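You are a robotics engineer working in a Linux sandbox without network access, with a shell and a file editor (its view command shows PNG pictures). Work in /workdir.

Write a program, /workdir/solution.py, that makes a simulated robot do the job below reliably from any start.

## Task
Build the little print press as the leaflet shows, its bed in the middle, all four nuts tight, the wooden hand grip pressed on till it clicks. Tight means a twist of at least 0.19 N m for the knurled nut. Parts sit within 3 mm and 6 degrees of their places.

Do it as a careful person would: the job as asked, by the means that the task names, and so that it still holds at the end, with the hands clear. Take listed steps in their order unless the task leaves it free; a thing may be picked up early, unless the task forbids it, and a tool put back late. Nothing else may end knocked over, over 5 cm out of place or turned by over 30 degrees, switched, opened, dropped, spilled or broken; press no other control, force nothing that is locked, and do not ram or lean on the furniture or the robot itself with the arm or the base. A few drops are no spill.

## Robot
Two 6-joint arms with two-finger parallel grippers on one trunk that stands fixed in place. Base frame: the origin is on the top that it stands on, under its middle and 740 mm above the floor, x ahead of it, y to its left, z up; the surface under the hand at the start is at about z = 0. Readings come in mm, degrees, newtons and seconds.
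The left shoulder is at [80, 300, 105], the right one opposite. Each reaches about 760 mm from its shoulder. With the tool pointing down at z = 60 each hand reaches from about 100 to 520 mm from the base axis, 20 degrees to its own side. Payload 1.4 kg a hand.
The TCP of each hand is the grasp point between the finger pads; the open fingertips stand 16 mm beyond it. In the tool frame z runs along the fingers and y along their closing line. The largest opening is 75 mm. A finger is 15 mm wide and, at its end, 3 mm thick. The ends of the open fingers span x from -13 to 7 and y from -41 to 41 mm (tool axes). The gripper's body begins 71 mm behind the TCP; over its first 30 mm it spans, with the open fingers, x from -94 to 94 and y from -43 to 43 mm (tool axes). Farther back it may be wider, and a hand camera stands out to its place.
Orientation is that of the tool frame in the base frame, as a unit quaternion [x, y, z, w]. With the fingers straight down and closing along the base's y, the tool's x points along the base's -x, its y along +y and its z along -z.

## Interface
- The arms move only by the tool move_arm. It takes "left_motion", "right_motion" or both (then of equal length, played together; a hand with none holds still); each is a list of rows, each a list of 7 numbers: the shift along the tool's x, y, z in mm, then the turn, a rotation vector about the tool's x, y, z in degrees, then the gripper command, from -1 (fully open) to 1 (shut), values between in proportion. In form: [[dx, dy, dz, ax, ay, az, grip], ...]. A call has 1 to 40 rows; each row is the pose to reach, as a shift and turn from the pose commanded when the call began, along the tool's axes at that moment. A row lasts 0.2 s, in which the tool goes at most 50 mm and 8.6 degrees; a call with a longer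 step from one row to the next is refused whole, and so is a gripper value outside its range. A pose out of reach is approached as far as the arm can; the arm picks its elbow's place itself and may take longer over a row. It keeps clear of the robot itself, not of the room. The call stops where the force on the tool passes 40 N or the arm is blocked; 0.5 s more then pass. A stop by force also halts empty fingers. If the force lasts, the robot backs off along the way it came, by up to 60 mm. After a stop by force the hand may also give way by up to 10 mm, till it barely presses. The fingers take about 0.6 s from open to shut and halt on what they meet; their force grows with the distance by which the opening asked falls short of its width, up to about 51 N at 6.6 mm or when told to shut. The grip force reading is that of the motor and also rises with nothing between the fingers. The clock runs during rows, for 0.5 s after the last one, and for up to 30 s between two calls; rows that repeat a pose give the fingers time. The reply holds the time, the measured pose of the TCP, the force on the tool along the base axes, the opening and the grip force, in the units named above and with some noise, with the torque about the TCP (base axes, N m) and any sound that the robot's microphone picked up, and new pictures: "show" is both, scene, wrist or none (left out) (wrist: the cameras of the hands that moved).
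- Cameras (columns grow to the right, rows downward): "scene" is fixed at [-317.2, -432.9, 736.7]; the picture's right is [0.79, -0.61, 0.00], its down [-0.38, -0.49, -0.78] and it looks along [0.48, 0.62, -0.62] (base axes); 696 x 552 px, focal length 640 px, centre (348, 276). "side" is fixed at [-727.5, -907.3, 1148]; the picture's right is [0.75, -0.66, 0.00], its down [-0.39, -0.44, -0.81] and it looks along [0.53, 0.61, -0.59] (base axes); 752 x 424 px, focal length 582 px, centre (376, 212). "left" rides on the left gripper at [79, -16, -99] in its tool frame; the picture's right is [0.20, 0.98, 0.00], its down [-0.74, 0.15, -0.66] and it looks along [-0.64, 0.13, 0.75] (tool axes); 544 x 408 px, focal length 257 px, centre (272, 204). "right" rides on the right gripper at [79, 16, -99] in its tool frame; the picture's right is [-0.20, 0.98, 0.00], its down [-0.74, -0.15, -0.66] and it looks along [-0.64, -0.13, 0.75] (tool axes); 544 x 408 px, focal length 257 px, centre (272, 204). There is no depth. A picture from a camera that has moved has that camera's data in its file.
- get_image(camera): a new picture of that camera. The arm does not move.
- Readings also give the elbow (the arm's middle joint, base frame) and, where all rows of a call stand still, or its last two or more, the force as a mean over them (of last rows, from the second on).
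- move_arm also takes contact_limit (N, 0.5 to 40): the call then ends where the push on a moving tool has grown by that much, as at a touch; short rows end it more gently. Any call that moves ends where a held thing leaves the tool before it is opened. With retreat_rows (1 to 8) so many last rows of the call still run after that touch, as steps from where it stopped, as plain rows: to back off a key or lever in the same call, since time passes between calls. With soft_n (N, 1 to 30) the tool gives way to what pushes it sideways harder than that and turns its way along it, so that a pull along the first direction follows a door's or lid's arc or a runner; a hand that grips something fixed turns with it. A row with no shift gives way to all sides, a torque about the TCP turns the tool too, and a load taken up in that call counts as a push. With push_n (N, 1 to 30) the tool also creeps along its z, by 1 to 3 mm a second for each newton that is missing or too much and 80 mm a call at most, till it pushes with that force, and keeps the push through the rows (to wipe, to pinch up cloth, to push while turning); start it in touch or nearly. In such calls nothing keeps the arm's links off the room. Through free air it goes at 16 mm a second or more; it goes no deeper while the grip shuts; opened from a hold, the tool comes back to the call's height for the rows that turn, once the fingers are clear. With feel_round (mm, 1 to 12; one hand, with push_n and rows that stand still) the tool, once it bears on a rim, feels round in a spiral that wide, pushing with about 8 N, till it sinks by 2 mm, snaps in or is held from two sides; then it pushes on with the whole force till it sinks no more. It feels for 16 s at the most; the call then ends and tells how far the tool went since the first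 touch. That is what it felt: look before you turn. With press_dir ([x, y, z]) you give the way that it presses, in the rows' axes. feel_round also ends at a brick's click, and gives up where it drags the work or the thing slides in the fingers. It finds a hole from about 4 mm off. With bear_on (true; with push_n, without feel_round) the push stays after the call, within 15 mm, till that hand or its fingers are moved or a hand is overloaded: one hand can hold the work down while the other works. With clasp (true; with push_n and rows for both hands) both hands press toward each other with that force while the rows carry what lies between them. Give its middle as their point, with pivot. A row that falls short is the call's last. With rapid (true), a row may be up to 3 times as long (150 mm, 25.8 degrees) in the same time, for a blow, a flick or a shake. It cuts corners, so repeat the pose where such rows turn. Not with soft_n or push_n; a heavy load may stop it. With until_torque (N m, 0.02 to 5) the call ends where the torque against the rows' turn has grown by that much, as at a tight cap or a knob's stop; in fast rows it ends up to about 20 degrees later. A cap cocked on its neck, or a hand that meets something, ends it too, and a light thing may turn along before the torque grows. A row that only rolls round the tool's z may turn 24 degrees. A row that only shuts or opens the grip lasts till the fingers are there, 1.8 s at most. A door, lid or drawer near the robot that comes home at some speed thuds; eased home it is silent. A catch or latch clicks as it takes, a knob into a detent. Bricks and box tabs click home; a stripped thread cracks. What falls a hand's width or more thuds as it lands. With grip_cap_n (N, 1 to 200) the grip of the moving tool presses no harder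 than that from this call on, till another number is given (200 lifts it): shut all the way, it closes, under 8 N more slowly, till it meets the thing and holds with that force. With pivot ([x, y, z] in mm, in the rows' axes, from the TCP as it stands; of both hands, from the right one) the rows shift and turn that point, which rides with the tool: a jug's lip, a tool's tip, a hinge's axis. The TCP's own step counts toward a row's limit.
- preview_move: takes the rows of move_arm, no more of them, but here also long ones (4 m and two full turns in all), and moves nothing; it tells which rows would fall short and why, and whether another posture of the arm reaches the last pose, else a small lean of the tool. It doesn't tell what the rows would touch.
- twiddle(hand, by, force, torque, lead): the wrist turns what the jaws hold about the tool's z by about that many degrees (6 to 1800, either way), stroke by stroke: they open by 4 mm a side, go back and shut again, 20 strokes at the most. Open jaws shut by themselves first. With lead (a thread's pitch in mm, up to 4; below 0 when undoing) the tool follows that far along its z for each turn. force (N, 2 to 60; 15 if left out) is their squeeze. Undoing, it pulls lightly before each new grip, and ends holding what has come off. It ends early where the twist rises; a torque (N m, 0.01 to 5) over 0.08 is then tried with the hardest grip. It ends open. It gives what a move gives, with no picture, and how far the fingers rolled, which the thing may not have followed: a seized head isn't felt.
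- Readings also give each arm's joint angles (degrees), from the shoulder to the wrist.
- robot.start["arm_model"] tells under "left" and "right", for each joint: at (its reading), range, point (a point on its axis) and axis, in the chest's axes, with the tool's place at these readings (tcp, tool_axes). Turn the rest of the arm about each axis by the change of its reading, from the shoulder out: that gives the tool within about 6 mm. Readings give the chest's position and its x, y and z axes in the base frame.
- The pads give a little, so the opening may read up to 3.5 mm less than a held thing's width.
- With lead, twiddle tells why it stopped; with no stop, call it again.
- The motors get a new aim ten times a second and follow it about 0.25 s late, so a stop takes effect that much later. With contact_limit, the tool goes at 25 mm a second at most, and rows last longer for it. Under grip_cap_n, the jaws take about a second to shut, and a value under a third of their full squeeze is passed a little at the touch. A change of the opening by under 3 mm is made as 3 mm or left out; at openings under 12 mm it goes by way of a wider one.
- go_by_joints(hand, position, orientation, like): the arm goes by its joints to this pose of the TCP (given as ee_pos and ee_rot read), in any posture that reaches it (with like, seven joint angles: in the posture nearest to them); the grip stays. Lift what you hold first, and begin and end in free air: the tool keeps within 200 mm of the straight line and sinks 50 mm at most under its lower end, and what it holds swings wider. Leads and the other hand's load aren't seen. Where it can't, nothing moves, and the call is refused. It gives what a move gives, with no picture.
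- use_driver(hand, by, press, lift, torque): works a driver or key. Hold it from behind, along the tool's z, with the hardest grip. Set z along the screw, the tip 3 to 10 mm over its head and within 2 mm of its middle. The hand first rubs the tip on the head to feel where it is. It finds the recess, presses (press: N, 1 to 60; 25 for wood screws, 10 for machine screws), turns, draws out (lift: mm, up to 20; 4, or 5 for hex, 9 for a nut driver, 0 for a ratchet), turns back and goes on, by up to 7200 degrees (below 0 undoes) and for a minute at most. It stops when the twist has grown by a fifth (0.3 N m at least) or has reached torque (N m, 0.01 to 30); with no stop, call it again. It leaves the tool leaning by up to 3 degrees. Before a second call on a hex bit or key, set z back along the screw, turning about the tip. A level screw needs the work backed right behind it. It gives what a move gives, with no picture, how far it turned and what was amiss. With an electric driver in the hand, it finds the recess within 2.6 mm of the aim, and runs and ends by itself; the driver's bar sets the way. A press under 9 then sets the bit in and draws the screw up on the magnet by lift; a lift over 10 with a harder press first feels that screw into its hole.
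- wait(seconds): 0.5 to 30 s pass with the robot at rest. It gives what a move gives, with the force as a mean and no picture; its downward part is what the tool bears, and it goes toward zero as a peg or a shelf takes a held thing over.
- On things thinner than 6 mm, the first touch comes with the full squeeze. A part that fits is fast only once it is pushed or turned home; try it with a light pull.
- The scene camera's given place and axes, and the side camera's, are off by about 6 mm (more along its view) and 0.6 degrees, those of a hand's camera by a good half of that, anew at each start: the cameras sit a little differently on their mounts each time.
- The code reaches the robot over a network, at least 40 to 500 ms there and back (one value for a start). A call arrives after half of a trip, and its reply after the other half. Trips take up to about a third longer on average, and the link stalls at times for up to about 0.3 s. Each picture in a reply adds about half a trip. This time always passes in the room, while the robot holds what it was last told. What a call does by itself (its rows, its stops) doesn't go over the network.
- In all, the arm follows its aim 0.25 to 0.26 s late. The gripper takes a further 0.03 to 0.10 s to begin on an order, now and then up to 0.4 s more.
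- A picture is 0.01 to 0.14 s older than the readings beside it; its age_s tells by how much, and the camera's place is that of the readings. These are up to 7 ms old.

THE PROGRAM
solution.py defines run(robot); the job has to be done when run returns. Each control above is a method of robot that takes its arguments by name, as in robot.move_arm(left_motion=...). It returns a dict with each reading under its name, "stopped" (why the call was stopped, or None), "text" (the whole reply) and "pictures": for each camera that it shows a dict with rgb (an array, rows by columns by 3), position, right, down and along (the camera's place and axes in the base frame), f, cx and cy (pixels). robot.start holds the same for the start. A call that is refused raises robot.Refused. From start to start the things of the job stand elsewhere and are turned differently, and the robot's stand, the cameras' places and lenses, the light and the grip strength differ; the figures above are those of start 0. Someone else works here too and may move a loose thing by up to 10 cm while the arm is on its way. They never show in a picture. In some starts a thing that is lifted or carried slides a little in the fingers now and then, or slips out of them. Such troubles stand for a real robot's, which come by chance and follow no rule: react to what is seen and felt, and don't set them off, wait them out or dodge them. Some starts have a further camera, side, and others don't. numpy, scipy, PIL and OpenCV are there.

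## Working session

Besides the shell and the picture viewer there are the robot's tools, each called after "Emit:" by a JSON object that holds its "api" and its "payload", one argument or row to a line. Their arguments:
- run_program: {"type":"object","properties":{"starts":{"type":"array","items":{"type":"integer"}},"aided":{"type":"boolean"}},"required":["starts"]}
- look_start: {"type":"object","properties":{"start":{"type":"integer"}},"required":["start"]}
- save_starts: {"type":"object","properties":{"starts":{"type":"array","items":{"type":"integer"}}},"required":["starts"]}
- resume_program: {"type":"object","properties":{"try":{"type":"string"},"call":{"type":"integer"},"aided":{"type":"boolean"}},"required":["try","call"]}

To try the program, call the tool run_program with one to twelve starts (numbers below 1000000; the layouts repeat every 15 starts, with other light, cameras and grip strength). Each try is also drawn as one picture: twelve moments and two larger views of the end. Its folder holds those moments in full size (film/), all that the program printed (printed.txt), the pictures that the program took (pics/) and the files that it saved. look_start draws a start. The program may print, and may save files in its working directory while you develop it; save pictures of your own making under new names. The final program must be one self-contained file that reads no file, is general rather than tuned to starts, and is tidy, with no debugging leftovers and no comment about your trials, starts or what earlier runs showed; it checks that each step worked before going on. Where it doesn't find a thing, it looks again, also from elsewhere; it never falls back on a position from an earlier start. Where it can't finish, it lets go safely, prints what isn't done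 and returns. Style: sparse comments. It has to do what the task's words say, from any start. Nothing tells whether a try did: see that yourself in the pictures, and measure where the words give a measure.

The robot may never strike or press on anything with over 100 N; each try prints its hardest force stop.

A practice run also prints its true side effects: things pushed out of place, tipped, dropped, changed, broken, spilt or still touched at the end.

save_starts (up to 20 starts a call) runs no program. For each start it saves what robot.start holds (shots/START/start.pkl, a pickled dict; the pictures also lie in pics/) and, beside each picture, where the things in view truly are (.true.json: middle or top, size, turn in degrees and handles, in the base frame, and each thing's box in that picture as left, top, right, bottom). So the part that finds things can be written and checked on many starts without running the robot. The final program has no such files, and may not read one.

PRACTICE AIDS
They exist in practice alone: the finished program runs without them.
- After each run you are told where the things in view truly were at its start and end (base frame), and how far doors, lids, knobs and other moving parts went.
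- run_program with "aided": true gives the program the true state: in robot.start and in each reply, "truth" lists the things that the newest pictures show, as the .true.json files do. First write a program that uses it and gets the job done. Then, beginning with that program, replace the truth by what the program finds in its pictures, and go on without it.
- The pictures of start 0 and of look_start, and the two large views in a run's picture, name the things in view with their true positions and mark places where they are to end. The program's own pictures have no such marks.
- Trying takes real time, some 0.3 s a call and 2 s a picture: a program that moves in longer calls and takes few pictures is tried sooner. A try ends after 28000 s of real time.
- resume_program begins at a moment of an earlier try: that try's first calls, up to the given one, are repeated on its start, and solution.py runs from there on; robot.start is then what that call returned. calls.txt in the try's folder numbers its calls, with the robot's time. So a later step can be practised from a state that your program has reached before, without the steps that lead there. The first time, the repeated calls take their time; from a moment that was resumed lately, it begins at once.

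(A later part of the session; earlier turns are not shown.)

```bash
cd /workdir; cat src/a_geom.py src/b_parts.py
```

```text
"""Assemble the little print press with two soft arms, guided by the hand cameras."""
import collections
import itertools

import cv2
import numpy as np
from scipy import ndimage
from scipy.spatial.transform import Rotation


# ---------------------------------------------------------------- geometry (mm, 4x4 poses)

EYE = np.eye(3)
UP = EYE[2]
RNG = np.random.default_rng(0)


def pose(rot=EYE, pos=(0, 0, 0)):
    m = np.eye(4)
    m[:3, :3], m[:3, 3] = rot, pos
    return m


def shift(x=0.0, y=0.0, z=0.0):
    return pose(pos=(x, y, z))


def turn(axis, degrees):
    c, s = np.cos(np.radians(degrees)), np.sin(np.radians(degrees))
    i, j = (axis + 1) % 3, (axis + 2) % 3
    m = np.eye(4)
    m[i, i], m[i, j], m[j, i], m[j, j] = c, -s, s, c
    return m


def flat(x, y, z, yaw):
    return shift(x, y, z) @ turn(2, yaw)


def inv(m):
    return pose(m[:3, :3].T, -m[:3, :3].T @ m[:3, 3])


def carry(m, points):
    return np.asarray(points) @ m[:3, :3].T + m[:3, 3]


def exp6(x):
    return pose(cv2.Rodrigues(np.array(x[3:], float))[0], x[:3])


def log6(m):
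    return np.r_[m[:3, 3], Rotation.from_matrix(m[:3, :3]).as_rotvec()]


def adjoint(m):
    """Takes a small motion from the axes of m into the axes that m is given in."""
    a = np.zeros((6, 6))
    a[:3, :3] = a[3:, 3:] = m[:3, :3]
    a[:3, 3:] = np.cross(EYE, m[:3, 3]) @ m[:3, :3]
    return a


def spread(mm, degrees):
    return np.diag(np.r_[np.broadcast_to(mm, 3), np.radians(np.broadcast_to(degrees, 3))] ** 2)


def apart(a, b):
    x = log6(inv(a) @ b)
    return np.linalg.norm(x[:3]), np.degrees(np.linalg.norm(x[3:]))


def between(a, b, mm, degrees):
    """Poses on the straight way from a to b, without a."""
    x = log6(inv(a) @ b)
    n = int(max(1, np.ceil(np.linalg.norm(x[:3]) / mm), np.ceil(np.degrees(np.linalg.norm(x[3:])) / degrees)))
    return [a @ exp6(x * i / n) for i in range(1, n + 1)]


def heading(m):
    return np.degrees(np.arctan2(m[1, 0], m[0, 0]))


def wrap(degrees, period=360):
    return (degrees + period / 2) % period - period / 2


DOWN = turn(1, 180)


def pointing(yaw, pitch=0.0, lean=0.0):
    """The tool's attitude: camera behind, looking along yaw, fingers pitched forward and leant aside."""
    return turn(2, yaw) @ turn(0, lean) @ turn(1, -pitch) @ DOWN


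class Shape:
    """Boxes and rods along the axes, with the edges that a camera can find on them."""

    def __init__(self, colour=None, rough=0.0):
        self.colour, self.rough = colour, rough
        self.centres, self.halves, self.axes = np.zeros((0, 3)), np.zeros((0, 3)), np.zeros((0, 3))
        self.painted = np.zeros(0, bool)
        self.lines, self.limbs = [], []

    def solid(self, centre, half, axis=None, painted=True):
        self.centres, self.halves = np.vstack([self.centres, centre]), np.vstack([self.halves, half])
        self.axes = np.vstack([self.axes, np.zeros(3) if axis is None else EYE[axis]])
        self.painted = np.r_[self.painted, painted]
        return self

    def line(self, p, q, step=3.0):
        p, d = np.array(p, float), np.subtract(q, p)
        n = max(1, int(np.linalg.norm(d) / step))
        self.lines.append((p + np.outer(np.arange(n) + 0.5, d / n), np.tile(d / np.linalg.norm(d), (n, 1)), np.zeros((n, 3))))
        return self

    def loop(self, corners, step=3.0):
        for p, q in zip(corners, np.roll(corners, -1, 0)):
            self.line(p, q, step)
        return self

    def ring(self, centre, axis, radius, n=14):
        a = (np.arange(n)[:, None] + 0.5) * 2 * np.pi / n
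        u, v = EYE[(axis + 1) % 3], EYE[(axis + 2) % 3]
        self.lines.append((centre + radius * (np.cos(a) * u + np.sin(a) * v), np.cos(a) * v - np.sin(a) * u, np.zeros((n, 3))))
        return self

    def prism(self, outline, half_width, step=3.0):
        """Edges of an outline in x and z, drawn out along y."""
        for y in (-half_width, half_width):
            self.loop([(x, y, z) for x, z in outline], step)
        for x, z in outline:
            self.line((x, -half_width, z), (x, half_width, z), step * 0.7)
        return self

    def slab(self, half_x, half_y, bottom, top, step=3.0):
        self.solid((0, 0, (bottom + top) / 2), (half_x, half_y, (top - bottom) / 2))
        return self.prism([(-half_x, bottom), (half_x, bottom), (half_x, top), (-half_x, top)], half_y, step)

    def rod(self, centre, axis, radius, low, high, step=3.0, painted=True):
        middle = np.array(centre, float) + EYE[axis] * (low + high) / 2
        self.solid(middle, np.where(EYE[axis] > 0, (high - low) / 2, radius), axis, painted)
        n = max(1, int((high - low) / step))
        self.limbs.append((middle, axis, radius, ((np.arange(n) + 0.5) / n - 0.5) * (high - low)))
        return self

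    def edges(self, eye):
        """Points on the edges, their directions, the way out for those on a rod's side, and each edge's number."""
        lines = list(self.lines)
        for middle, axis, radius, along in self.limbs:
            out = (eye - middle) * (1 - EYE[axis])
            k = min(1.0, radius / np.linalg.norm(out))
            out /= np.linalg.norm(out)
            for side in (1, -1):
                rim = np.tile(k * out + side * np.sqrt(1 - k * k) * np.cross(EYE[axis], out), (len(along), 1))
                lines.append((middle + radius * rim + np.outer(along, EYE[axis]), np.tile(EYE[axis], (len(along), 1)), rim))
        numbers = np.repeat(np.arange(len(lines)), [len(line[0]) for line in lines])
        return *map(np.vstack, zip(*lines)), numbers

    def entry(self, eye, points, grow=0.0):
        """For each solid and ray from eye to a point (reached at 1): where the ray goes in."""
        d = points - eye
        d = np.where(np.abs(d) < 1e-9, 1e-9, d)[None]
        o, half = (eye - self.centres)[:, None], self.halves[:, None] + grow
        a, b = (-half - o) / d, (half - o) / d
        near, far = np.minimum(a, b).max(2), np.maximum(a, b).min(2)
        rods = self.axes.any(1)
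        if rods.any():
            across = 1 - self.axes[rods][:, None]
            dd, od = (d * d * across).sum(2), (o[rods] * d * across).sum(2)
            root = od * od - dd * ((o[rods] ** 2 * across).sum(2) - (half[rods] * across).max(2) ** 2)
            width = np.sqrt(np.maximum(root, 0))
            near[rods] = np.where(root > 0, np.maximum(near[rods], (-od - width) / dd), np.inf)
            far[rods] = np.minimum(far[rods], (width - od) / dd)
        return np.where((near < far) & (far > 0), near, np.inf)

    def distance(self, points):
        d = np.abs(points[None] - self.centres[:, None])
        q = d - self.halves[:, None]
        rods = self.axes.any(1)
        if rods.any():
            axes, half = self.axes[rods][:, None], self.halves[rods][:, None]
            radial = np.sqrt((d[rods] ** 2 * (1 - axes)).sum(2)) - (half * (1 - axes)).max(2)
            q[rods] = np.stack([radial, (q[rods] * axes).sum(2), np.full_like(radial, -1e3)], 2)
        return (np.sqrt((np.maximum(q, 0) ** 2).sum(2)) + np.minimum(q.max(2), 0)).min(0)

    def bounds(self):
        return (self.centres - self.halves).min(0), (self.centres + self.halves).max(0)

    def corners(self):
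        return np.array(list(itertools.product(*np.transpose(self.bounds()))))

    def core(self):
        """Points spread through the painted solids."""
        points = RNG.uniform(*self.bounds(), (6000, 3))
        paint = Shape()
        for i in np.flatnonzero(self.painted):
            paint.solid(self.centres[i], self.halves[i], self.axes[i].argmax() if self.axes[i].any() else None)
        return points[paint.distance(points) < 0][:400]

    def hull(self):
        """Points on the outside, for clearance checks."""
        points = np.vstack([self.edges(eye)[0] for eye in ((500, 900, 0), (-500, 0, 900))])[::2]
        return np.c_[points, np.zeros(len(points))]


# ---------------------------------------------------------------- the kit

PLATE, POST_TOP = 14.0, 109.0
THREAD, LEAD, TIGHT = 7.5, 1.25, 0.42
POST_X, POST_Y, FORK_X, FORK_Y = 52.0, 28.0, 31.2, 64.9
SIGNS = list(itertools.product((1, -1), repeat=2))


def base_shape():
    shape = Shape("black").slab(69.3, 89.5, 1.5, PLATE, 4)
    floor, top = PLATE + 21.8, PLATE + 34.6
    fork = ((-8.2, PLATE), (8.2, PLATE), (8.2, top), (3.6, top), (3.6, floor), (-3.6, floor), (-3.6, top), (-8.2, top))
    for sx, sy in SIGNS:
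        x, y = sx * POST_X, sy * POST_Y
        shape.rod((x, y, 0), 2, 3.95, PLATE + 1, POST_TOP - 3, 4, False).ring((x, y, POST_TOP), 2, 3.0, 14)
        shape.solid((x, y, POST_TOP - 1.5), (3.3, 3.3, 1.5), 2, False)
        x, y = sx * FORK_X, sy * FORK_Y
        shape.solid((x, y, (PLATE + floor) / 2), (2.4, 8.2, (floor - PLATE) / 2))
        for side in (1, -1):
            shape.solid((x, y + side * 5.9, (PLATE + top) / 2), (2.4, 2.3, (top - PLATE) / 2))
            shape.loop([(x + side * 2.4, y + dy, z) for dy, z in fork], 5)
    return shape


def block_shape(colour, height, notch):
    shape = Shape(colour).solid((0, 0, (height - notch) / 2), (40, 8, (height - notch) / 2))
    cut = [(4.6, height), (4.6, height - notch), (-4.6, height - notch), (-4.6, height)] if notch else []
    shape.prism([(-39.85, 0), (39.85, 0), (39.85, height)] + cut + [(-39.85, height)], 7.88, 2.5)
    for side in (1, -1):
        if notch:
            shape.solid((side * 22.3, 0, height - notch / 2), (17.7, 8, notch / 2))
        shape.ring((side * POST_Y, 0, height), 2, 4.7, 20)
    return shape


def roller_shape(colour, radius, face, half, pin, back, front):
    shape = Shape(colour).rod((0, 0, 0), 0, radius, 1 - half, half - 1, 5).solid((0, 0, 0), (half, face, face), 0, False)
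    for side, end in ((-1, back), (1, front)):
        shape.ring((side * half, 0, 0), 0, face, int(14 + 2 * radius)).ring((side * end, 0, 0), 0, pin - 0.7, 8)
        shape.rod((0, 0, 0), 0, pin, *sorted((side * half, side * end)), 3, False)
    return shape


def bed_shape():
    return Shape("clay").slab(85.8, 27.75, 0, 8).loop([(30.8, 18.6, 8), (-30.8, 18.6, 8), (-30.8, -18.6, 8), (30.8, -18.6, 8)])


def lino_shape():
    shape = Shape("grey").slab(29.9, 17.9, 0, 8, 2)
    shape.painted[0] = False
    return shape.solid((0, 0, 7.6), (29.95, 17.95, 0.45))


def nut_shape():
    shape = Shape("black", 0.35).rod((0, 0, 0), 2, 12.45, 6, 16, 2).solid((0, 0, 3), (8, 8, 3), 2)
    return shape.ring((0, 0, 16), 2, 12.45, 46).ring((0, 0, 6), 2, 12.45, 46).ring((0, 0, 16), 2, 4.5, 10)


def wheel_shape():
    shape = Shape("walnut", 0.4).rod((0, 0, 0), 0, 26, -8.5, 8.5, 2).ring((-8.5, 0, 0), 0, 4.1, 16)
    shape.rod((0, 0, 0), 0, 9.8, 8.5, 12.3, 2, False).ring((12.3, 0, 0), 0, 9.8, 20)
    return shape.ring((-8.5, 0, 0), 0, 26, 50).ring((8.5, 0, 0), 0, 26, 50)


def rack_shape():
    """The board and cradles round the brass roller."""
    shape = Shape().solid((0, 20, 2.5), (73, 106, 2.5))
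    for side, (y, x) in itertools.product((1, -1), ((-60, 50), (0, 50), (55, 32), (105, 32))):
        shape.solid((side * x, y, 13), (4, 8, 13))
    return shape


class Kind:
    """A sort of part. Its x runs along it, and the fingers always close along its y.

    perch: the height of its origin on its stand. along, lows: where the fingertips may take it.
    turns: the turns that leave it as it was. seats: its places on the base. entry: how far from
    its seat it first meets its guides.
    """

    def __init__(self, name, shape, count=1, perch=0, width=0, along=(0,), lows=(), turns=((0, 0), (180, 0)),
                 seats=(), entry=0.0, stand=None):
        self.name, self.shape, self.count, self.perch, self.width = name, shape, count, perch, width
        self.seats, self.entry, self.stand, self.home = seats, entry, stand, self
        self.turns = [(turn(2, yaw) @ turn(0, roll), abs(roll) / 20) for yaw, roll in turns]
        self.rolls = any(roll for yaw, roll in turns)
        self.size = np.ptp(shape.bounds(), axis=0).max()
        self.span = min(self.size / 2, 45) if self.size > 55 else 0
        self.core, self.hull = shape.core(), shape.hull()
        self.grips = []
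        for yaw in (0,) if any(yaw for yaw, roll in turns) else (0, 180):
            for s, low, pitch in itertools.product(along, lows, PITCHES):
                attitude = pointing(yaw, pitch)
                tips = carry(attitude, [(7.5, 0, 16), (-5, 0, 16), (-17, 0, 2)])[:, 2].min()
                grip = shift(s - 10 * attitude[0, 2], 0, low - tips) @ attitude
                cost = abs(s - along[0]) / 18 + abs(low - lows[0]) / 7 + (abs(pitch - 10) / 22) ** 1.5
                self.grips.append((cost, grip))
        self.grips.sort(key=lambda option: option[0])

    def height_over_floor(self, at):
        if self.rolls and abs(at[2, 0]) < 0.5:
            return self.width / 2
        return -(self.shape.corners() @ at[2, :3].round()).min() if self.seats else 0.0


PITCHES = (-45, -30, -20, -10, 0, 8, 15, 22, 30, 40, 50)
ROLLS = (0, 15, -15, 30, -30)
ROLLING = tuple(itertools.product((0, 180), ROLLS))
BLOCK_ALONG = (0, 8, -8, 16, -16)


def block_seats(level):
    return [flat(side * POST_X, 0, PLATE + level, 90) for side in (1, -1)]


BASE = Kind("press base", base_shape())
LEAFLET = Shape().solid((45, 0, 150), (55, 222, 160))
SHORT = Kind("short bearing block", block_shape("teal", 21.9, 8.7), 2, 0, 16, BLOCK_ALONG, (10, 13),
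             seats=block_seats(0), entry=POST_TOP - PLATE)
GUIDE = Kind("white guide roller", roller_shape("white", 5.6, 4.9, 28.1, 3.0, 38, 38), 2, 21, 12, (0, 10, -10), (-3.5,),
             ROLLING, [flat(0, side * FORK_Y, PLATE + 24.2, 0) for side in (1, -1)], 16.5)
STEEL = Kind("steel roller", roller_shape("grey", 12.9, 12.2, 43, 3.9, 61, 61), 1, 22, 26, (0, 7, -7, 14), (-8, -6),
             ROLLING, [flat(0, 0, PLATE + 17.2, 0)], 17.5)
BED = Kind("bed", bed_shape(), 1, 13, 56, (0, 15, -15, 30, -30, 42, -42, 48, -48), (-2.5, 2),
           seats=[flat(0, 0, PLATE + 30.2, 90)], entry=4.5, stand=Shape().solid((0, 0, 6.5), (60, 22, 6.5)))
LINO = Kind("lino block", lino_shape(), 1, 0, 36, (0, 10, -10), (4.5,),
            seats=[flat(0, 0, PLATE + 35.2, 90)], entry=3)
TALL = Kind("tall bearing block", block_shape("red", 38.4, 8.4), 2, 0, 16, BLOCK_ALONG, (16, 22, 27),
            seats=block_seats(22), entry=POST_TOP - PLATE - 22)
BRASS = Kind("brass roller", roller_shape("brass", 12.9, 12.2, 43, 3.9, 61, 80), 1, 22, 26, (0, 7, -7, 14, -14), (-8, -6),
             tuple((0, roll) for roll in ROLLS), [flat(0, 0, PLATE + 56.1, yaw) for yaw in (0, 180)], 17.5, rack_shape())
YOKE = Kind("yoke", block_shape("yellow", 19.8, 0), 2, 0, 16, BLOCK_ALONG + (22, -22), (4, 7.5, 11),
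            seats=block_seats(60.5), entry=POST_TOP - PLATE - 60.5)
NUT = Kind("nut", nut_shape(), 4, 0, 25, (0,), (7,), tuple((yaw, 0) for yaw in range(0, 360, 20)),
           [shift(sx * POST_X, sy * POST_Y, PLATE + 80.5) for sx, sy in SIGNS], POST_TOP - PLATE - 80.5)
WHEEL = Kind("hand grip", wheel_shape(), 1, 31, 52, (0,), (-8,), ((0, 0), (0, 30), (0, -30)),
             [flat(side * 71.5, 0, PLATE + 56.1, 90 - 90 * side) for side in (1, -1)], 17,
             Shape().solid((0, 0, 2.5), (28, 33, 2.5)).solid((11.8, 0, 8), (2, 26, 7)).solid((-11.8, 0, 8), (2, 26, 7)))
GUIDE.home = STEEL.home = BRASS
PARTS = (SHORT, GUIDE, STEEL, BED, LINO, TALL, BRASS, YOKE, NUT, WHEEL)
```

```bash
cd /workdir; cat src/c_vision.py
```

```text
# ---------------------------------------------------------------- pictures

def ramp(x, low, high):
    return np.clip((x - low) / (high - low), 0, 1)


# How much a pixel looks like each paint, from log(R/G), log(B/G) and log(G) less those of the table.
PAINTS = {
    "teal": lambda a, b, g: ramp(-a, 0.4, 0.7),
    "red": lambda a, b, g: ramp(a, 0.32, 0.55),
    "yellow": lambda a, b, g: ramp(-b, 0.25, 0.55) * ramp(-a, -0.35, -0.25),
    "brass": lambda a, b, g: ramp(-b, 0.12, 0.35) * ramp(-a, -0.45, -0.3),
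    "black": lambda a, b, g: ramp(b - a, 0.2, 0.45) * ramp(-g, 0.0, 0.35) * ramp(a, -0.6, -0.45),
    "grey": lambda a, b, g: ramp(b - a, 0.2, 0.45) * ramp(g, -0.85, -0.5) * ramp(a, -0.6, -0.45),
    "white": lambda a, b, g: ramp(b - a, 0.2, 0.42) * ramp(g, -0.3, 0.1) * ramp(a, -0.6, -0.45),
    "clay": lambda a, b, g: ramp(a + 0.4 * b, 0.05, 0.12) * ramp(-a, -0.45, -0.33) * ramp(g, -1.3, -0.9),
    "walnut": lambda a, b, g: ramp(-g + 2 * (a + 0.6 * b), 0.55, 1.0) * ramp(-a, -0.5, -0.35) * ramp(a, -0.13, -0.03),
    "paper": lambda a, b, g: ramp(b - a, 0.3, 0.48) * ramp(g, -0.7, -0.4),
}
GAMMA = 2.2


def blur(image, sigma):
    return cv2.GaussianBlur(image, (0, 0), sigma)


def lookup(image, uv, how=cv2.INTER_LINEAR):
    return cv2.remap(image, np.asarray(uv, np.float32), None, how, borderMode=cv2.BORDER_CONSTANT)


class View:
    """One picture, with the maps that searching and fitting need."""

    def __init__(self, picture):
        self.rgb = np.asarray(picture["rgb"], np.float32)
        self.f, self.centre = picture["f"], np.array([picture["cx"], picture["cy"]]) - 0.5
        axes = np.c_[picture["right"], picture["down"], picture["along"]]
        self.camera = pose(Rotation.from_matrix(axes).as_matrix(), picture["position"])
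        self.free = np.zeros(self.rgb.shape[:2], np.uint8)
        self.free[3:-3, 3:-3] = 1
        log = np.log(blur(self.rgb, 0.7) + 6)
        tint = np.dstack([log[..., 0] - log[..., 1], log[..., 2] - log[..., 1], log[..., 1]])
        wood = tint[::4, ::4].reshape(-1, 3)
        wood = wood[(np.abs(wood - (0.3, -0.52, 4.9)) < (0.13, 0.18, 0.75)).all(1)]
        self.tint = tint - np.float32(np.median(wood, 0) if len(wood) > 150 else (0.29, -0.48, 4.85))
        self.smooth = blur(self.rgb, 0.6)
        gx, gy = (cv2.Sobel(self.smooth, -1, *order, scale=1 / 8) for order in ((1, 0), (0, 1)))
        xx, yy, xy = (gx * gx).sum(2), (gy * gy).sum(2), (gx * gy).sum(2)
        self.grain = np.dstack([xx - yy, 2 * xy]) / (xx + yy + 60)[..., None]
        self.linear = blur(255 * (self.rgb / 255) ** GAMMA, 0.5)
        self.paints = {}

    def paint(self, colour):
        if colour not in self.paints:
            self.paints[colour] = PAINTS[colour](*self.tint.transpose(2, 0, 1)).astype(np.float32)
        return self.paints[colour]

    def project(self, points):
        return points[..., :2] / np.maximum(points[..., 2:], 1) * self.f + self.centre

    def rays(self, uv):
        uv = np.asarray(uv, float)
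        return np.concatenate([(uv - self.centre) / self.f, np.ones_like(uv[..., :1])], -1)

    def on_level(self, uv, z):
        d = self.rays(uv) @ self.camera[:3, :3].T
        return self.camera[:3, 3] + d * (z - self.camera[2, 3]) / np.minimum(d[..., 2:], -1e-3)

    def shows(self, points):
        return lookup(self.free, self.project(points)[None], cv2.INTER_NEAREST)[0] > 0

    def cover(self, points, margin):
        """Rule out the pixels within the hull of these points (camera axes)."""
        points = points[points[:, 2] > 5]
        if len(points) > 2:
            hull = cv2.convexHull(np.int32(np.clip(self.project(points), -3000, 3000).round()))
            cv2.fillConvexPoly(self.free, hull, 0)
            cv2.polylines(self.free, [hull], True, 0, 2 * margin)


class Outline:
    """The edges of a shape that should show, given its pose in the camera's axes."""

    def __init__(self, view, shape, seen, others):
        eye = inv(seen)[:3, 3]
        points, tangents, outs, numbers = shape.edges(eye)
        self.whole = shape.entry(eye, points, -0.3).min(0, initial=np.inf) >= 1
        keep = self.whole & view.shows(carry(seen, points))
        for other, at in others:
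            if keep.any():
                own = inv(at) @ seen
                hidden = other.entry(carry(own, eye), carry(own, points[keep]), 0.8).min(0) < 1
                keep[np.flatnonzero(keep)[hidden]] = False
        self.share = keep.sum() / max(1, self.whole.sum())
        points, tangents, outs, numbers = points[keep], tangents[keep], outs[keep], numbers[keep]
        uv = view.project(carry(seen, points))
        along = view.project(carry(seen, points + 0.1 * tangents)) - uv
        length = np.linalg.norm(along, axis=1)
        keep = length > 0.008 * view.f / np.linalg.norm(eye)
        self.points, self.uv, self.outs = points[keep], uv[keep], outs[keep]
        self.members = numbers[keep, None] == np.unique(numbers[keep])
        self.weights = self.members @ (self.members.sum(0) + 3.0) ** -0.5
        self.normals = (along[keep] / length[keep, None])[:, ::-1] * (1, -1)
        self.inward = np.zeros(len(self.uv))
        if shape.colour and len(self.uv):
            for side in (1, -1):
                ends = carry(inv(seen), view.rays(self.uv + 1.2 * side * self.normals))
                hits = shape.entry(eye, ends)
                self.inward += side * (np.isfinite(hits.min(0)) & shape.painted[hits.argmin(0)])

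    def slopes(self, view, seen):
        """How a small motion of the shape moves each edge across itself, in pixels."""
        p = carry(seen, self.points)
        push = np.c_[self.normals, -(self.normals * p[:, :2]).sum(1) / p[:, 2]] * view.f / p[:, 2:] @ seen[:3, :3]
        return np.c_[push, np.cross(self.points, push)]

    def match(self, view, reach):
        """Offset and strength of the nearest clear edge across each sample."""
        t = np.arange(-reach - 1.5, reach + 1.51, 0.5)
        across = self.uv[:, None] + t[:, None] * self.normals[:, None]
        along = self.normals[:, None, ::-1] * (1, -1)
        slope = []
        for image in (view.smooth, view.linear):
            profile = sum(lookup(image, across + k * along, cv2.INTER_CUBIC) for k in (-1, 0, 1)) / 3
            slope.append(np.linalg.norm(profile[:, 2:] - profile[:, :-2], axis=2))
        t, rows = t[2:-2], np.arange(len(self.uv))
        before, here, after = slope[1][:, :-2], slope[1][:, 1:-1], slope[1][:, 2:]
        strength = slope[0][:, 1:-1] * ((here >= before) & (here > after))
        best = (np.sqrt(strength) * np.exp(-(t / reach) ** 2)).argmax(1)
        a, b, c = before[rows, best], here[rows, best], after[rows, best]
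        offset = t[best] + 0.25 * (a - c) / np.minimum(a - 2 * b + c, -1e-6)
        return offset, np.sqrt(ramp(strength[rows, best], 3.5, 24))


class Fit:
    """Where a shape stands in a picture: a wide search over the doubt, then a fit to the edges."""

    def __init__(self, view, shape, guess, doubt, others=(), search=True):
        self.view, self.shape, self.others = view, shape, others
        self.guess, self.seen, self.prior = guess, guess, np.linalg.inv(doubt)
        self.info, self.quality, self.colour, self.share = np.zeros((6, 6)), 0.0, 0.0, 0.0
        self.outline = Outline(view, shape, guess, others)
        if len(self.outline.uv) >= 12:
            if search:
                self.search(doubt)
            self.refine()

    def search(self, doubt):
        view, line = self.view, self.outline
        slopes = line.slopes(view, self.guess)
        gain = slopes.T @ slopes / len(slopes)
        width = np.sqrt(np.trace(gain @ doubt))
        if width < 0.8:
            return
        pick = RNG.permutation(len(slopes))[:170]
        points, (nx, ny), inward = line.points[pick], line.normals[pick].T, line.inward[pick]
        weights = np.c_[nx * nx - ny * ny, 2 * nx * ny, inward * nx, inward * ny] * line.weights[pick, None]
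        weights = np.float32(weights / line.weights[pick].sum()).ravel()
        paint = view.paint(self.shape.colour) if self.shape.colour else np.zeros_like(view.free, np.float32)
        maps = np.dstack([view.grain] + [cv2.Sobel(paint, -1, *o, scale=0.4) for o in ((1, 0), (0, 1))])
        maps *= view.free[..., None]
        tries = RNG.multivariate_normal(np.zeros(6), doubt * 1.5, 1600)
        tries[0] = 0
        sigma = np.clip(width / 3, 1.2, 6)
        while True:
            rot = self.guess[:3, :3] @ Rotation.from_rotvec(tries[:, 3:]).as_matrix()
            uv = view.project(points @ rot.transpose(0, 2, 1) + carry(self.guess, tries[:, :3])[:, None])
            score = lookup(blur(maps, sigma), uv).reshape(len(tries), -1) @ weights * np.hypot(1, 0.7 * sigma)
            score -= 0.005 * ((tries @ self.prior) * tries).sum(1)
            best = tries[np.argsort(-score)[:24]]
            if sigma < 0.9:
                break
            near = np.linalg.inv(self.prior * 2 + gain * 3 / sigma ** 2)
            tries = np.vstack([best, np.repeat(best, 28, 0) + RNG.multivariate_normal(np.zeros(6), near, 24 * 28)])
            sigma *= 0.7
        self.seen = self.guess @ exp6(best[0])

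    def refine(self):
        view = self.view
        rough = self.shape.rough * view.f / np.linalg.norm(self.seen[:3, 3])
        for reach in np.add((2.5, 2.0, 1.5, 1.5), rough):
            line = self.outline = Outline(view, self.shape, self.seen, self.others)
            if len(line.uv) < 12:
                self.info, self.quality = np.zeros((6, 6)), 0.0
                return
            offset, strength = line.match(view, reach)
            slopes, x = line.slopes(view, self.seen), np.zeros(7)
            # Shading makes rods look thinner or thicker: that is the seventh unknown.
            slopes = np.c_[slopes, (slopes[:, :3] * line.outs).sum(1)]
            pull = np.r_[self.prior @ log6(inv(self.guess) @ self.seen), 0]
            for _ in range(4):
                weight = strength ** 2 / (1 + ((offset - slopes @ x) / (0.4 * reach)) ** 2) ** 2 / 0.3 ** 2
                # The samples of one edge share part of their error.
                shared = weight[:, None] * line.members
                weighted = weight[:, None] * slopes - shared @ (shared.T @ slopes / (shared.sum(0)[:, None] + 0.25 ** -2))
                info = weighted.T @ slopes + np.diag([0] * 6 + [3.0])
                x = np.linalg.solve(info + np.pad(self.prior, (0, 1)), weighted.T @ offset - pull)
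            self.info = info[:6, :6] - np.outer(info[:6, 6], info[:6, 6]) / info[6, 6]
            self.seen = self.seen @ exp6(x[:6])
            self.quality = np.average(np.minimum(1, 2 * strength) * (np.abs(offset - slopes @ x) < 0.8 + rough / 2), weights=line.weights)
        self.share = line.share
        if self.shape.colour:
            self.weigh_colour()

    def merit(self):
        away = log6(inv(self.guess) @ self.seen)
        return self.quality + 0.3 * self.colour - 0.006 * away @ self.prior @ away

    def weigh_colour(self):
        """How much more of the paint lies inside the outline than just outside it."""
        view, line = self.view, self.outline
        rim = line.inward != 0
        if rim.any():
            inward = (line.inward[:, None] * line.normals)[rim]
            inside, deeper, outside = lookup(view.paint(self.shape.colour), [line.uv[rim] + k * inward for k in (2, 5, -2.5)])
            self.colour = np.mean(np.maximum(inside, deeper) - outside)
```

```bash
cd /workdir; cat src/d_body.py src/e_arm.py
```

```text
# ---------------------------------------------------------------- the arms' build

LINKS = ((20, 0, 0), (0, 0, 264), (245, 0, 60), (74, 0, 0), (0, 0, 0), (166.3, 0, -44))
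JOINT_AXES = (2, 1, 1, 1, 2, 0)
LOW, HIGH = np.array([-173, -88, -88, -88, -88, -118]), np.array([148, 118, 85, 88, 88, 118])
OPEN = 75.0
# A finger's cross-sections: z, front x, back x, thickness.
FINGER = np.array([(16, 7.5, -5, 3), (2, 7.5, -17.3, 5), (-7, 7.5, -23.3, 6.5), (-31, 8, -41, 15.2),
                   (-53, 9, -67, 25), (-63, 10, -90, 25)])
# Balls round the arm: the joint that carries each, its centre and its radius.
LINK_BALLS = ((1, (0, 0, 190), 38), (2, (0, 0, 0), 50), (2, (55, 0, 55), 48), (2, (120, 0, 60), 38), (2, (185, 0, 60), 38),
              (3, (0, 0, 0), 46), (3, (40, 0, 40), 36), (3, (74, 0, 55), 38), (3, (74, 0, 0), 38))


def frames(foot, q):
    """The frame of each joint, and last that of the tool."""
    m, out = shift(*foot), []
    for axis, angle, link in zip(JOINT_AXES, q, LINKS):
        m = m @ turn(axis, angle)
        out.append(m)
        m = m @ shift(*link)
    return out + [m @ turn(1, 90)]


def joints(foot, tool):
    """The joint angles for tool poses; a pose out of reach gets a stretched elbow."""
    wrist = tool[..., :3, :] @ (-44, 0, -166.3, 1) - foot
    swing = np.arctan2(wrist[..., 1], wrist[..., 0])
    c, s = np.cos(swing)[..., None], np.sin(swing)[..., None]
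    ahead, aside = c * tool[..., 0, :] + s * tool[..., 1, :], c * tool[..., 1, :] - s * tool[..., 0, :]
    pitch = np.arctan2(-tool[..., 2, 2], ahead[..., 2])
    out = np.hypot(wrist[..., 0], wrist[..., 1]) - 20 - 74 * np.cos(pitch)
    up, fore = wrist[..., 2] + 74 * np.sin(pitch), np.hypot(245, 60)
    bend = np.arccos(np.clip((out ** 2 + up ** 2 - 264 ** 2 - fore ** 2) / (2 * 264 * fore), -1, 1))
    shoulder = np.arctan2(out, up) - np.arctan2(fore * np.sin(bend), 264 + fore * np.cos(bend))
    elbow = bend - np.arctan2(245, 60)
    return np.degrees(np.stack([swing, shoulder, elbow, pitch - shoulder - elbow, np.arcsin(np.clip(aside[..., 2], -1, 1)),
                                np.arctan2(aside[..., 0], aside[..., 1])], -1))


def leeway(foot, q):
    """Degrees left to the nearest joint limit, or to a nearly stretched elbow."""
    q = q * (np.sign(foot[1]), 1, 1, 1, 1, 1)
    return np.minimum(np.minimum(q - LOW, HIGH - q).min(-1), (q[..., 2] + 56) / 2)


def jacobian(chain):
    """The tool's motion in its own axes for a degree of each joint."""
    back = inv(chain[-1])
    return np.radians(np.transpose([adjoint(back @ m)[:, 3 + axis] for m, axis in zip(chain, JOINT_AXES)]))


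def gravity_load(chain):
    """Rough torque of the arm's weight on the shoulder, elbow and first two wrist joints (N m)."""
    at = [m[:3, 3] for m in chain]
    masses = (((at[1] + at[2]) / 2, 10), ((at[2] + at[3]) / 2, 10), (at[4], 7), (carry(chain[6], (-35, 0, -90)), 8))
    return np.array([np.cross(sum((p - at[j]) * weight for p, weight in masses[j - 1:]), -UP) @ chain[j][:3, JOINT_AXES[j]]
                     for j in range(1, 5)]) / 1000


def finger_points():
    points = []
    for z in np.linspace(16, -63, 18):
        front, back, thick = (np.interp(-z, -FINGER[:, 0], FINGER[:, i]) for i in (1, 2, 3))
        points += [(x, y, z, 0) for x in np.linspace(back, front, int((front - back) / 5) + 2) for y in (0, thick)]
        points += [(x, y, z, 0) for y in np.linspace(0, thick, int(thick / 5) + 2)[1:-1] for x in (back, front)]
    return np.array(points)


FINGER_POINTS = finger_points()
PALM = np.array([(x, y, z, 6) for x in np.linspace(-87, 4, 12) for y in np.linspace(-44, 44, 12) for z in (-69, -82)
                 if z == -69 or abs(y) == 44 or x in (-87, 4)])


def housing_balls(sign):
    """The gripper's motor, the camera and its stick."""
    return np.array([(-44, 0, -105, 36), (-44, 0, -140, 36), (5, -8 * sign, -125, 16), (30, -11 * sign, -120, 14),
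                     (55, -14 * sign, -115, 14), (85, -17 * sign, -107, 25)], float)


def hand_balls(sign, gap):
    finger = FINGER_POINTS + (0, gap / 2, 0, 0)
    return np.vstack([finger, finger * (1, -1, 1, 1), PALM, housing_balls(sign)])


def link_balls(chain):
    return np.array([(*carry(chain[j], centre), radius) for j, centre, radius in LINK_BALLS])


def placed(m, balls):
    return np.c_[carry(m, balls[:, :3]), balls[:, 3]]


def finger_outline():
    """The open fingers' outline as the hand camera sees it."""
    shape = Shape().solid((0, 0, -80), (30, 40, 1))
    for side in (1, -1):
        inner = [(x, side * OPEN / 2, z) for x, z in ((7, 16), (-4.8, 16), (-17.3, 2), (-23.3, -7), (-37.3, -27))]
        outer = [(7, side * (OPEN / 2 + y), z) for y, z in ((0, 16), (2.55, 16), (6.35, -7), (15.1, -31))]
        for corners in (inner, outer):
            for p, q in zip(corners, corners[1:]):
                shape.line(p, q, 1.4)
    return shape


FINGERS = Kind("fingers", finger_outline())


def trunk_shape(feet):
    shape = Shape().solid((0, 0, 30), (58, 58, 30), 2).solid((-10, 0, 400), (42, 42, 400), 2)
    for x, y, z in feet:
        shape.solid((x, y, 32), (42, 42, 32), 2).solid((x + 8, y, z), (52, 52, 45), 2).solid((x, y, 2), (40, 102, 2))
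    return shape


class Room:
    """What one arm has to keep clear of."""

    FAR = 36.0

    def __init__(self, arm, obstacles, left_edge):
        self.arm, self.left_edge = arm, left_edge
        self.obstacles = [(shape, inv(at)) for shape, at in obstacles]
        boxes = np.array([carry(at, shape.corners()) for shape, at in obstacles])
        self.lows, self.highs = boxes.min(1), boxes.max(1)

    def gap_to(self, balls):
        points, radii = balls[:, :3], balls[:, 3]
        low, high = points - (radii + self.FAR)[:, None], points + (radii + self.FAR)[:, None]
        least = self.FAR
        for i in np.flatnonzero(((self.lows < high.max(0)) & (self.highs > low.min(0))).all(1)):
            near = ((high > self.lows[i]) & (low < self.highs[i])).all(1)
            if near.any():
                shape, back = self.obstacles[i]
                least = min(least, (shape.distance(carry(back, points[near])) - radii[near]).min())
        return least

    def clearance(self, q, hand):
        chain = frames(self.arm.foot, q)
        hand, links = placed(chain[-1], hand), link_balls(chain)
        both = np.vstack([hand, links])
        own = carry(inv(chain[1]), hand[:, :3])
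        own[:, 2] -= np.clip(own[:, 2], 0, 264)
        return min((both[:, 2] - both[:, 3]).min(), self.left_edge - (both[:, 1] + both[:, 3]).max(),
                   (np.linalg.norm(own, axis=1) - hand[:, 3]).min() - 40, self.gap_to(hand), self.gap_to(links))

    def route(self, start, goal, hand):
        """Joint angles to pass on a clear way from start to goal, or None."""
        ends = [(frames(self.arm.foot, q)[-1][:3, 3], self.clearance(q, hand) - 1.5) for q in (start, goal)]

        def clear(a, b):
            length, t = np.radians(np.abs(b - a)) @ (480, 450, 400, 260, 190, 110) + 1, 0.0
            while t < 1:
                q = a + t * (b - a)
                tcp = frames(self.arm.foot, q)[-1][:3, 3]
                spare = self.clearance(q, hand) - min(16, *(c + 0.2 * np.linalg.norm(tcp - p) for p, c in ends))
                if spare < 0:
                    return False
                t += (spare + 9) / length
            return True

        def tucked(q, share):
            return q + share * (np.r_[q[0], -8, -8, 75, 0, q[5]] - q)

        shares = sorted(itertools.product((0, 0.2, 0.45, 0.7, 1), repeat=2), key=sum)
        ways = [[tucked(start, a), tucked(goal, b)] for a, b in shares]
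        ways += [[tucked(q, RNG.random()) + RNG.normal(0, (12, 14, 14, 10, 12, 25)) for q in (start, goal)] for _ in range(120)]
        for way in ways:
            stops = [start] + way + [goal]
            if leeway(self.arm.foot, np.array(way)).min() >= min(4, *leeway(self.arm.foot, np.array([start, goal]))) \
                    and all(clear(a, b) for a, b in zip(stops, stops[1:]) if np.any(a != b)):
                return stops
        return None


# ---------------------------------------------------------------- moving an arm

class Trouble(Exception):
    """A step did not work out."""


# What is unknown of an arm: joint offsets, give under weight, passing errors (degrees), the camera's seat.
ARM_DOUBT = np.r_[np.full(6, 2.2), 0.2, 0.25, 0.8, 0.8, np.full(6, 0.25), 2, 2, 4, np.radians([0.22, 0.22, 0.22])]
PASSING = slice(10, 16)


class Arm:
    """One arm. Poses are true ones unless called read: the errors between them are learnt from pictures."""

    def __init__(self, robot, side, errors):
        self.robot, self.side, self.errors = robot, side, errors
        self.sign = 1 if side == "left" else -1
        self.foot = np.add(robot.start["chest position"], (60, 300 * self.sign, 0))
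        self.take(robot.start)
        self.sent, self.opening, self.load, self.last_seen = self.read, OPEN, None, self.read_q
        self.heard = ""
        self.seat = inv(self.read) @ View(robot.start["pictures"][side]).camera

    def take(self, reply):
        def reading(name):
            return reply[f"{self.side}_{name}"]
        self.read = pose(Rotation.from_quat(reading("ee_rot")).as_matrix(), reading("ee_pos"))
        self.read_q, self.gap = joints(self.foot, self.read), reading("finger_gap")
        self.force, self.moment = np.array(reading("force")), np.array(reading("moment"))

    def error_terms(self, q):
        return np.c_[np.eye(6), np.eye(6)[:, 1:5] * gravity_load(frames(self.foot, q)), np.eye(6)]

    @property
    def q(self):
        return self.read_q + self.error_terms(self.read_q) @ self.errors[:16]

    @property
    def at(self):
        return frames(self.foot, self.q)[-1]

    @property
    def mount(self):
        return self.seat @ exp6(self.errors[16:])

    def leeway(self, tools):
        return leeway(self.foot, joints(self.foot, tools) - (self.q - self.read_q))

    def as_read(self, q):
        read = q
        for _ in range(2):
            read = q - self.error_terms(read) @ self.errors[:16]
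        return frames(self.foot, read)[-1]

    def hand(self, gap=None):
        balls = hand_balls(self.sign, self.gap if gap is None else gap)
        return np.vstack([balls, placed(self.load.local, self.load.kind.hull)]) if self.load else balls

    def body(self, q):
        """The arm as an obstacle for the other one."""
        chain, shape = frames(self.foot, q), Shape()
        hand = np.vstack([housing_balls(self.sign), [(-42, 0, -65, 68), (-8, 28, -15, 36), (-8, -28, -15, 36)]])
        upper = placed(chain[1], np.array([(0, 0, 65, 42), (0, 0, 130, 38)]))
        for *centre, radius in np.vstack([upper, link_balls(chain), placed(chain[-1], hand)]):
            shape.solid(centre, (radius,) * 3, 2)
        return shape

    def play(self, reads, mm=45.0, degrees=8.0, free=True, **options):
        """Go through these read poses. Tells whether the arm got to the end without a stop."""
        path = []
        for read in reads:
            path += between(path[-1] if path else self.sent, read, mm, degrees)
        while path:
            chunk, path = path[:40], path[40:]
            moves = [log6(inv(self.sent) @ read) for read in chunk]
            rows = [np.r_[x[:3], np.degrees(x[3:]), 1 - 2 * self.opening / OPEN].tolist() for x in moves]
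            reply = self.robot.move_arm(**{f"{self.side}_motion": rows}, **options)
            self.take(reply)
            self.heard += " ".join(line for line in reply["text"].splitlines() if line.startswith("heard"))
            if reply["stopped"] or "out of reach" in reply["text"]:
                note("  stop", self.side, reply["stopped"], self.force, [t for t in reply["text"].split("\n") if "reach" in t])  #D
                self.sent = self.read
                return False
            self.sent = chunk[-1]
        if free:
            # Part of what the arm fell short by will last: allow for it in the next move.
            short = log6(inv(self.sent) @ self.read)
            self.sent = self.sent @ exp6(short * np.repeat((np.clip(np.linalg.norm(short[:3]) / 3, 0.45, 0.9), 0.45), 3))
        return True

    def line(self, tool, mm=12.0, degrees=4.0, **options):
        steps = between(self.at, tool, 25, 10)
        return self.play([self.as_read(joints(self.foot, step)) for step in steps], mm, degrees, **options)

    def follow(self, stops, pace=1.0):
        """Go through these joint angles, easing in and out of each."""
        reads = []
        for a, b in zip(stops, stops[1:]):
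            if np.any(a != b):
                mm, degrees = apart(frames(self.foot, a)[-1], frames(self.foot, b)[-1])
                n = int(max(mm / 27, degrees / 5.5, np.abs(b - a).max() / 6) / pace) + 2
                reads += [self.as_read(a + (b - a) * (3 - 2 * t) * t * t) for t in np.arange(1, n + 1) / n]
        return self.play(reads)

    def settle(self, tool, tolerance, way=UP, points=((0, 0, 16),), tries=5):
        """Nudge the arm till these points of the tool lie true, above all across the given way."""
        for _ in range(tries + 1):
            off = carry(self.at, points) - carry(tool, points)
            miss = np.linalg.norm(off - 0.6 * np.outer(off @ way, way), axis=1).max()
            if miss < tolerance or _ == tries:
                return miss
            self.line(tool)

    def fingers(self, opening, **options):
        self.opening = opening
        self.play([self.sent] * 2, free=False, **options)

    def rest(self):
        self.take(self.robot.wait(seconds=0.5))

    def picture(self):
        self.rest()
        view = View(self.robot.get_image(camera=self.side)["pictures"][self.side])
        view.camera = self.at @ self.mount
        return view

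    def mask(self, view):
        """Rule out the hand's own parts in its picture."""
        back = inv(self.mount)
        for side in (1, -1):
            for pair in zip(FINGER, FINGER[1:]):
                view.cover(carry(back, [(x, side * (self.gap / 2 + y), z) for z, front, rear, thick in pair
                                        for x in (front, rear) for y in (0, thick + 1)]), 3)
        view.cover(carry(back, [(x, y, z) for x in (10, -93) for y in (-52, 52) for z in (-61, -90)]), 4)
```

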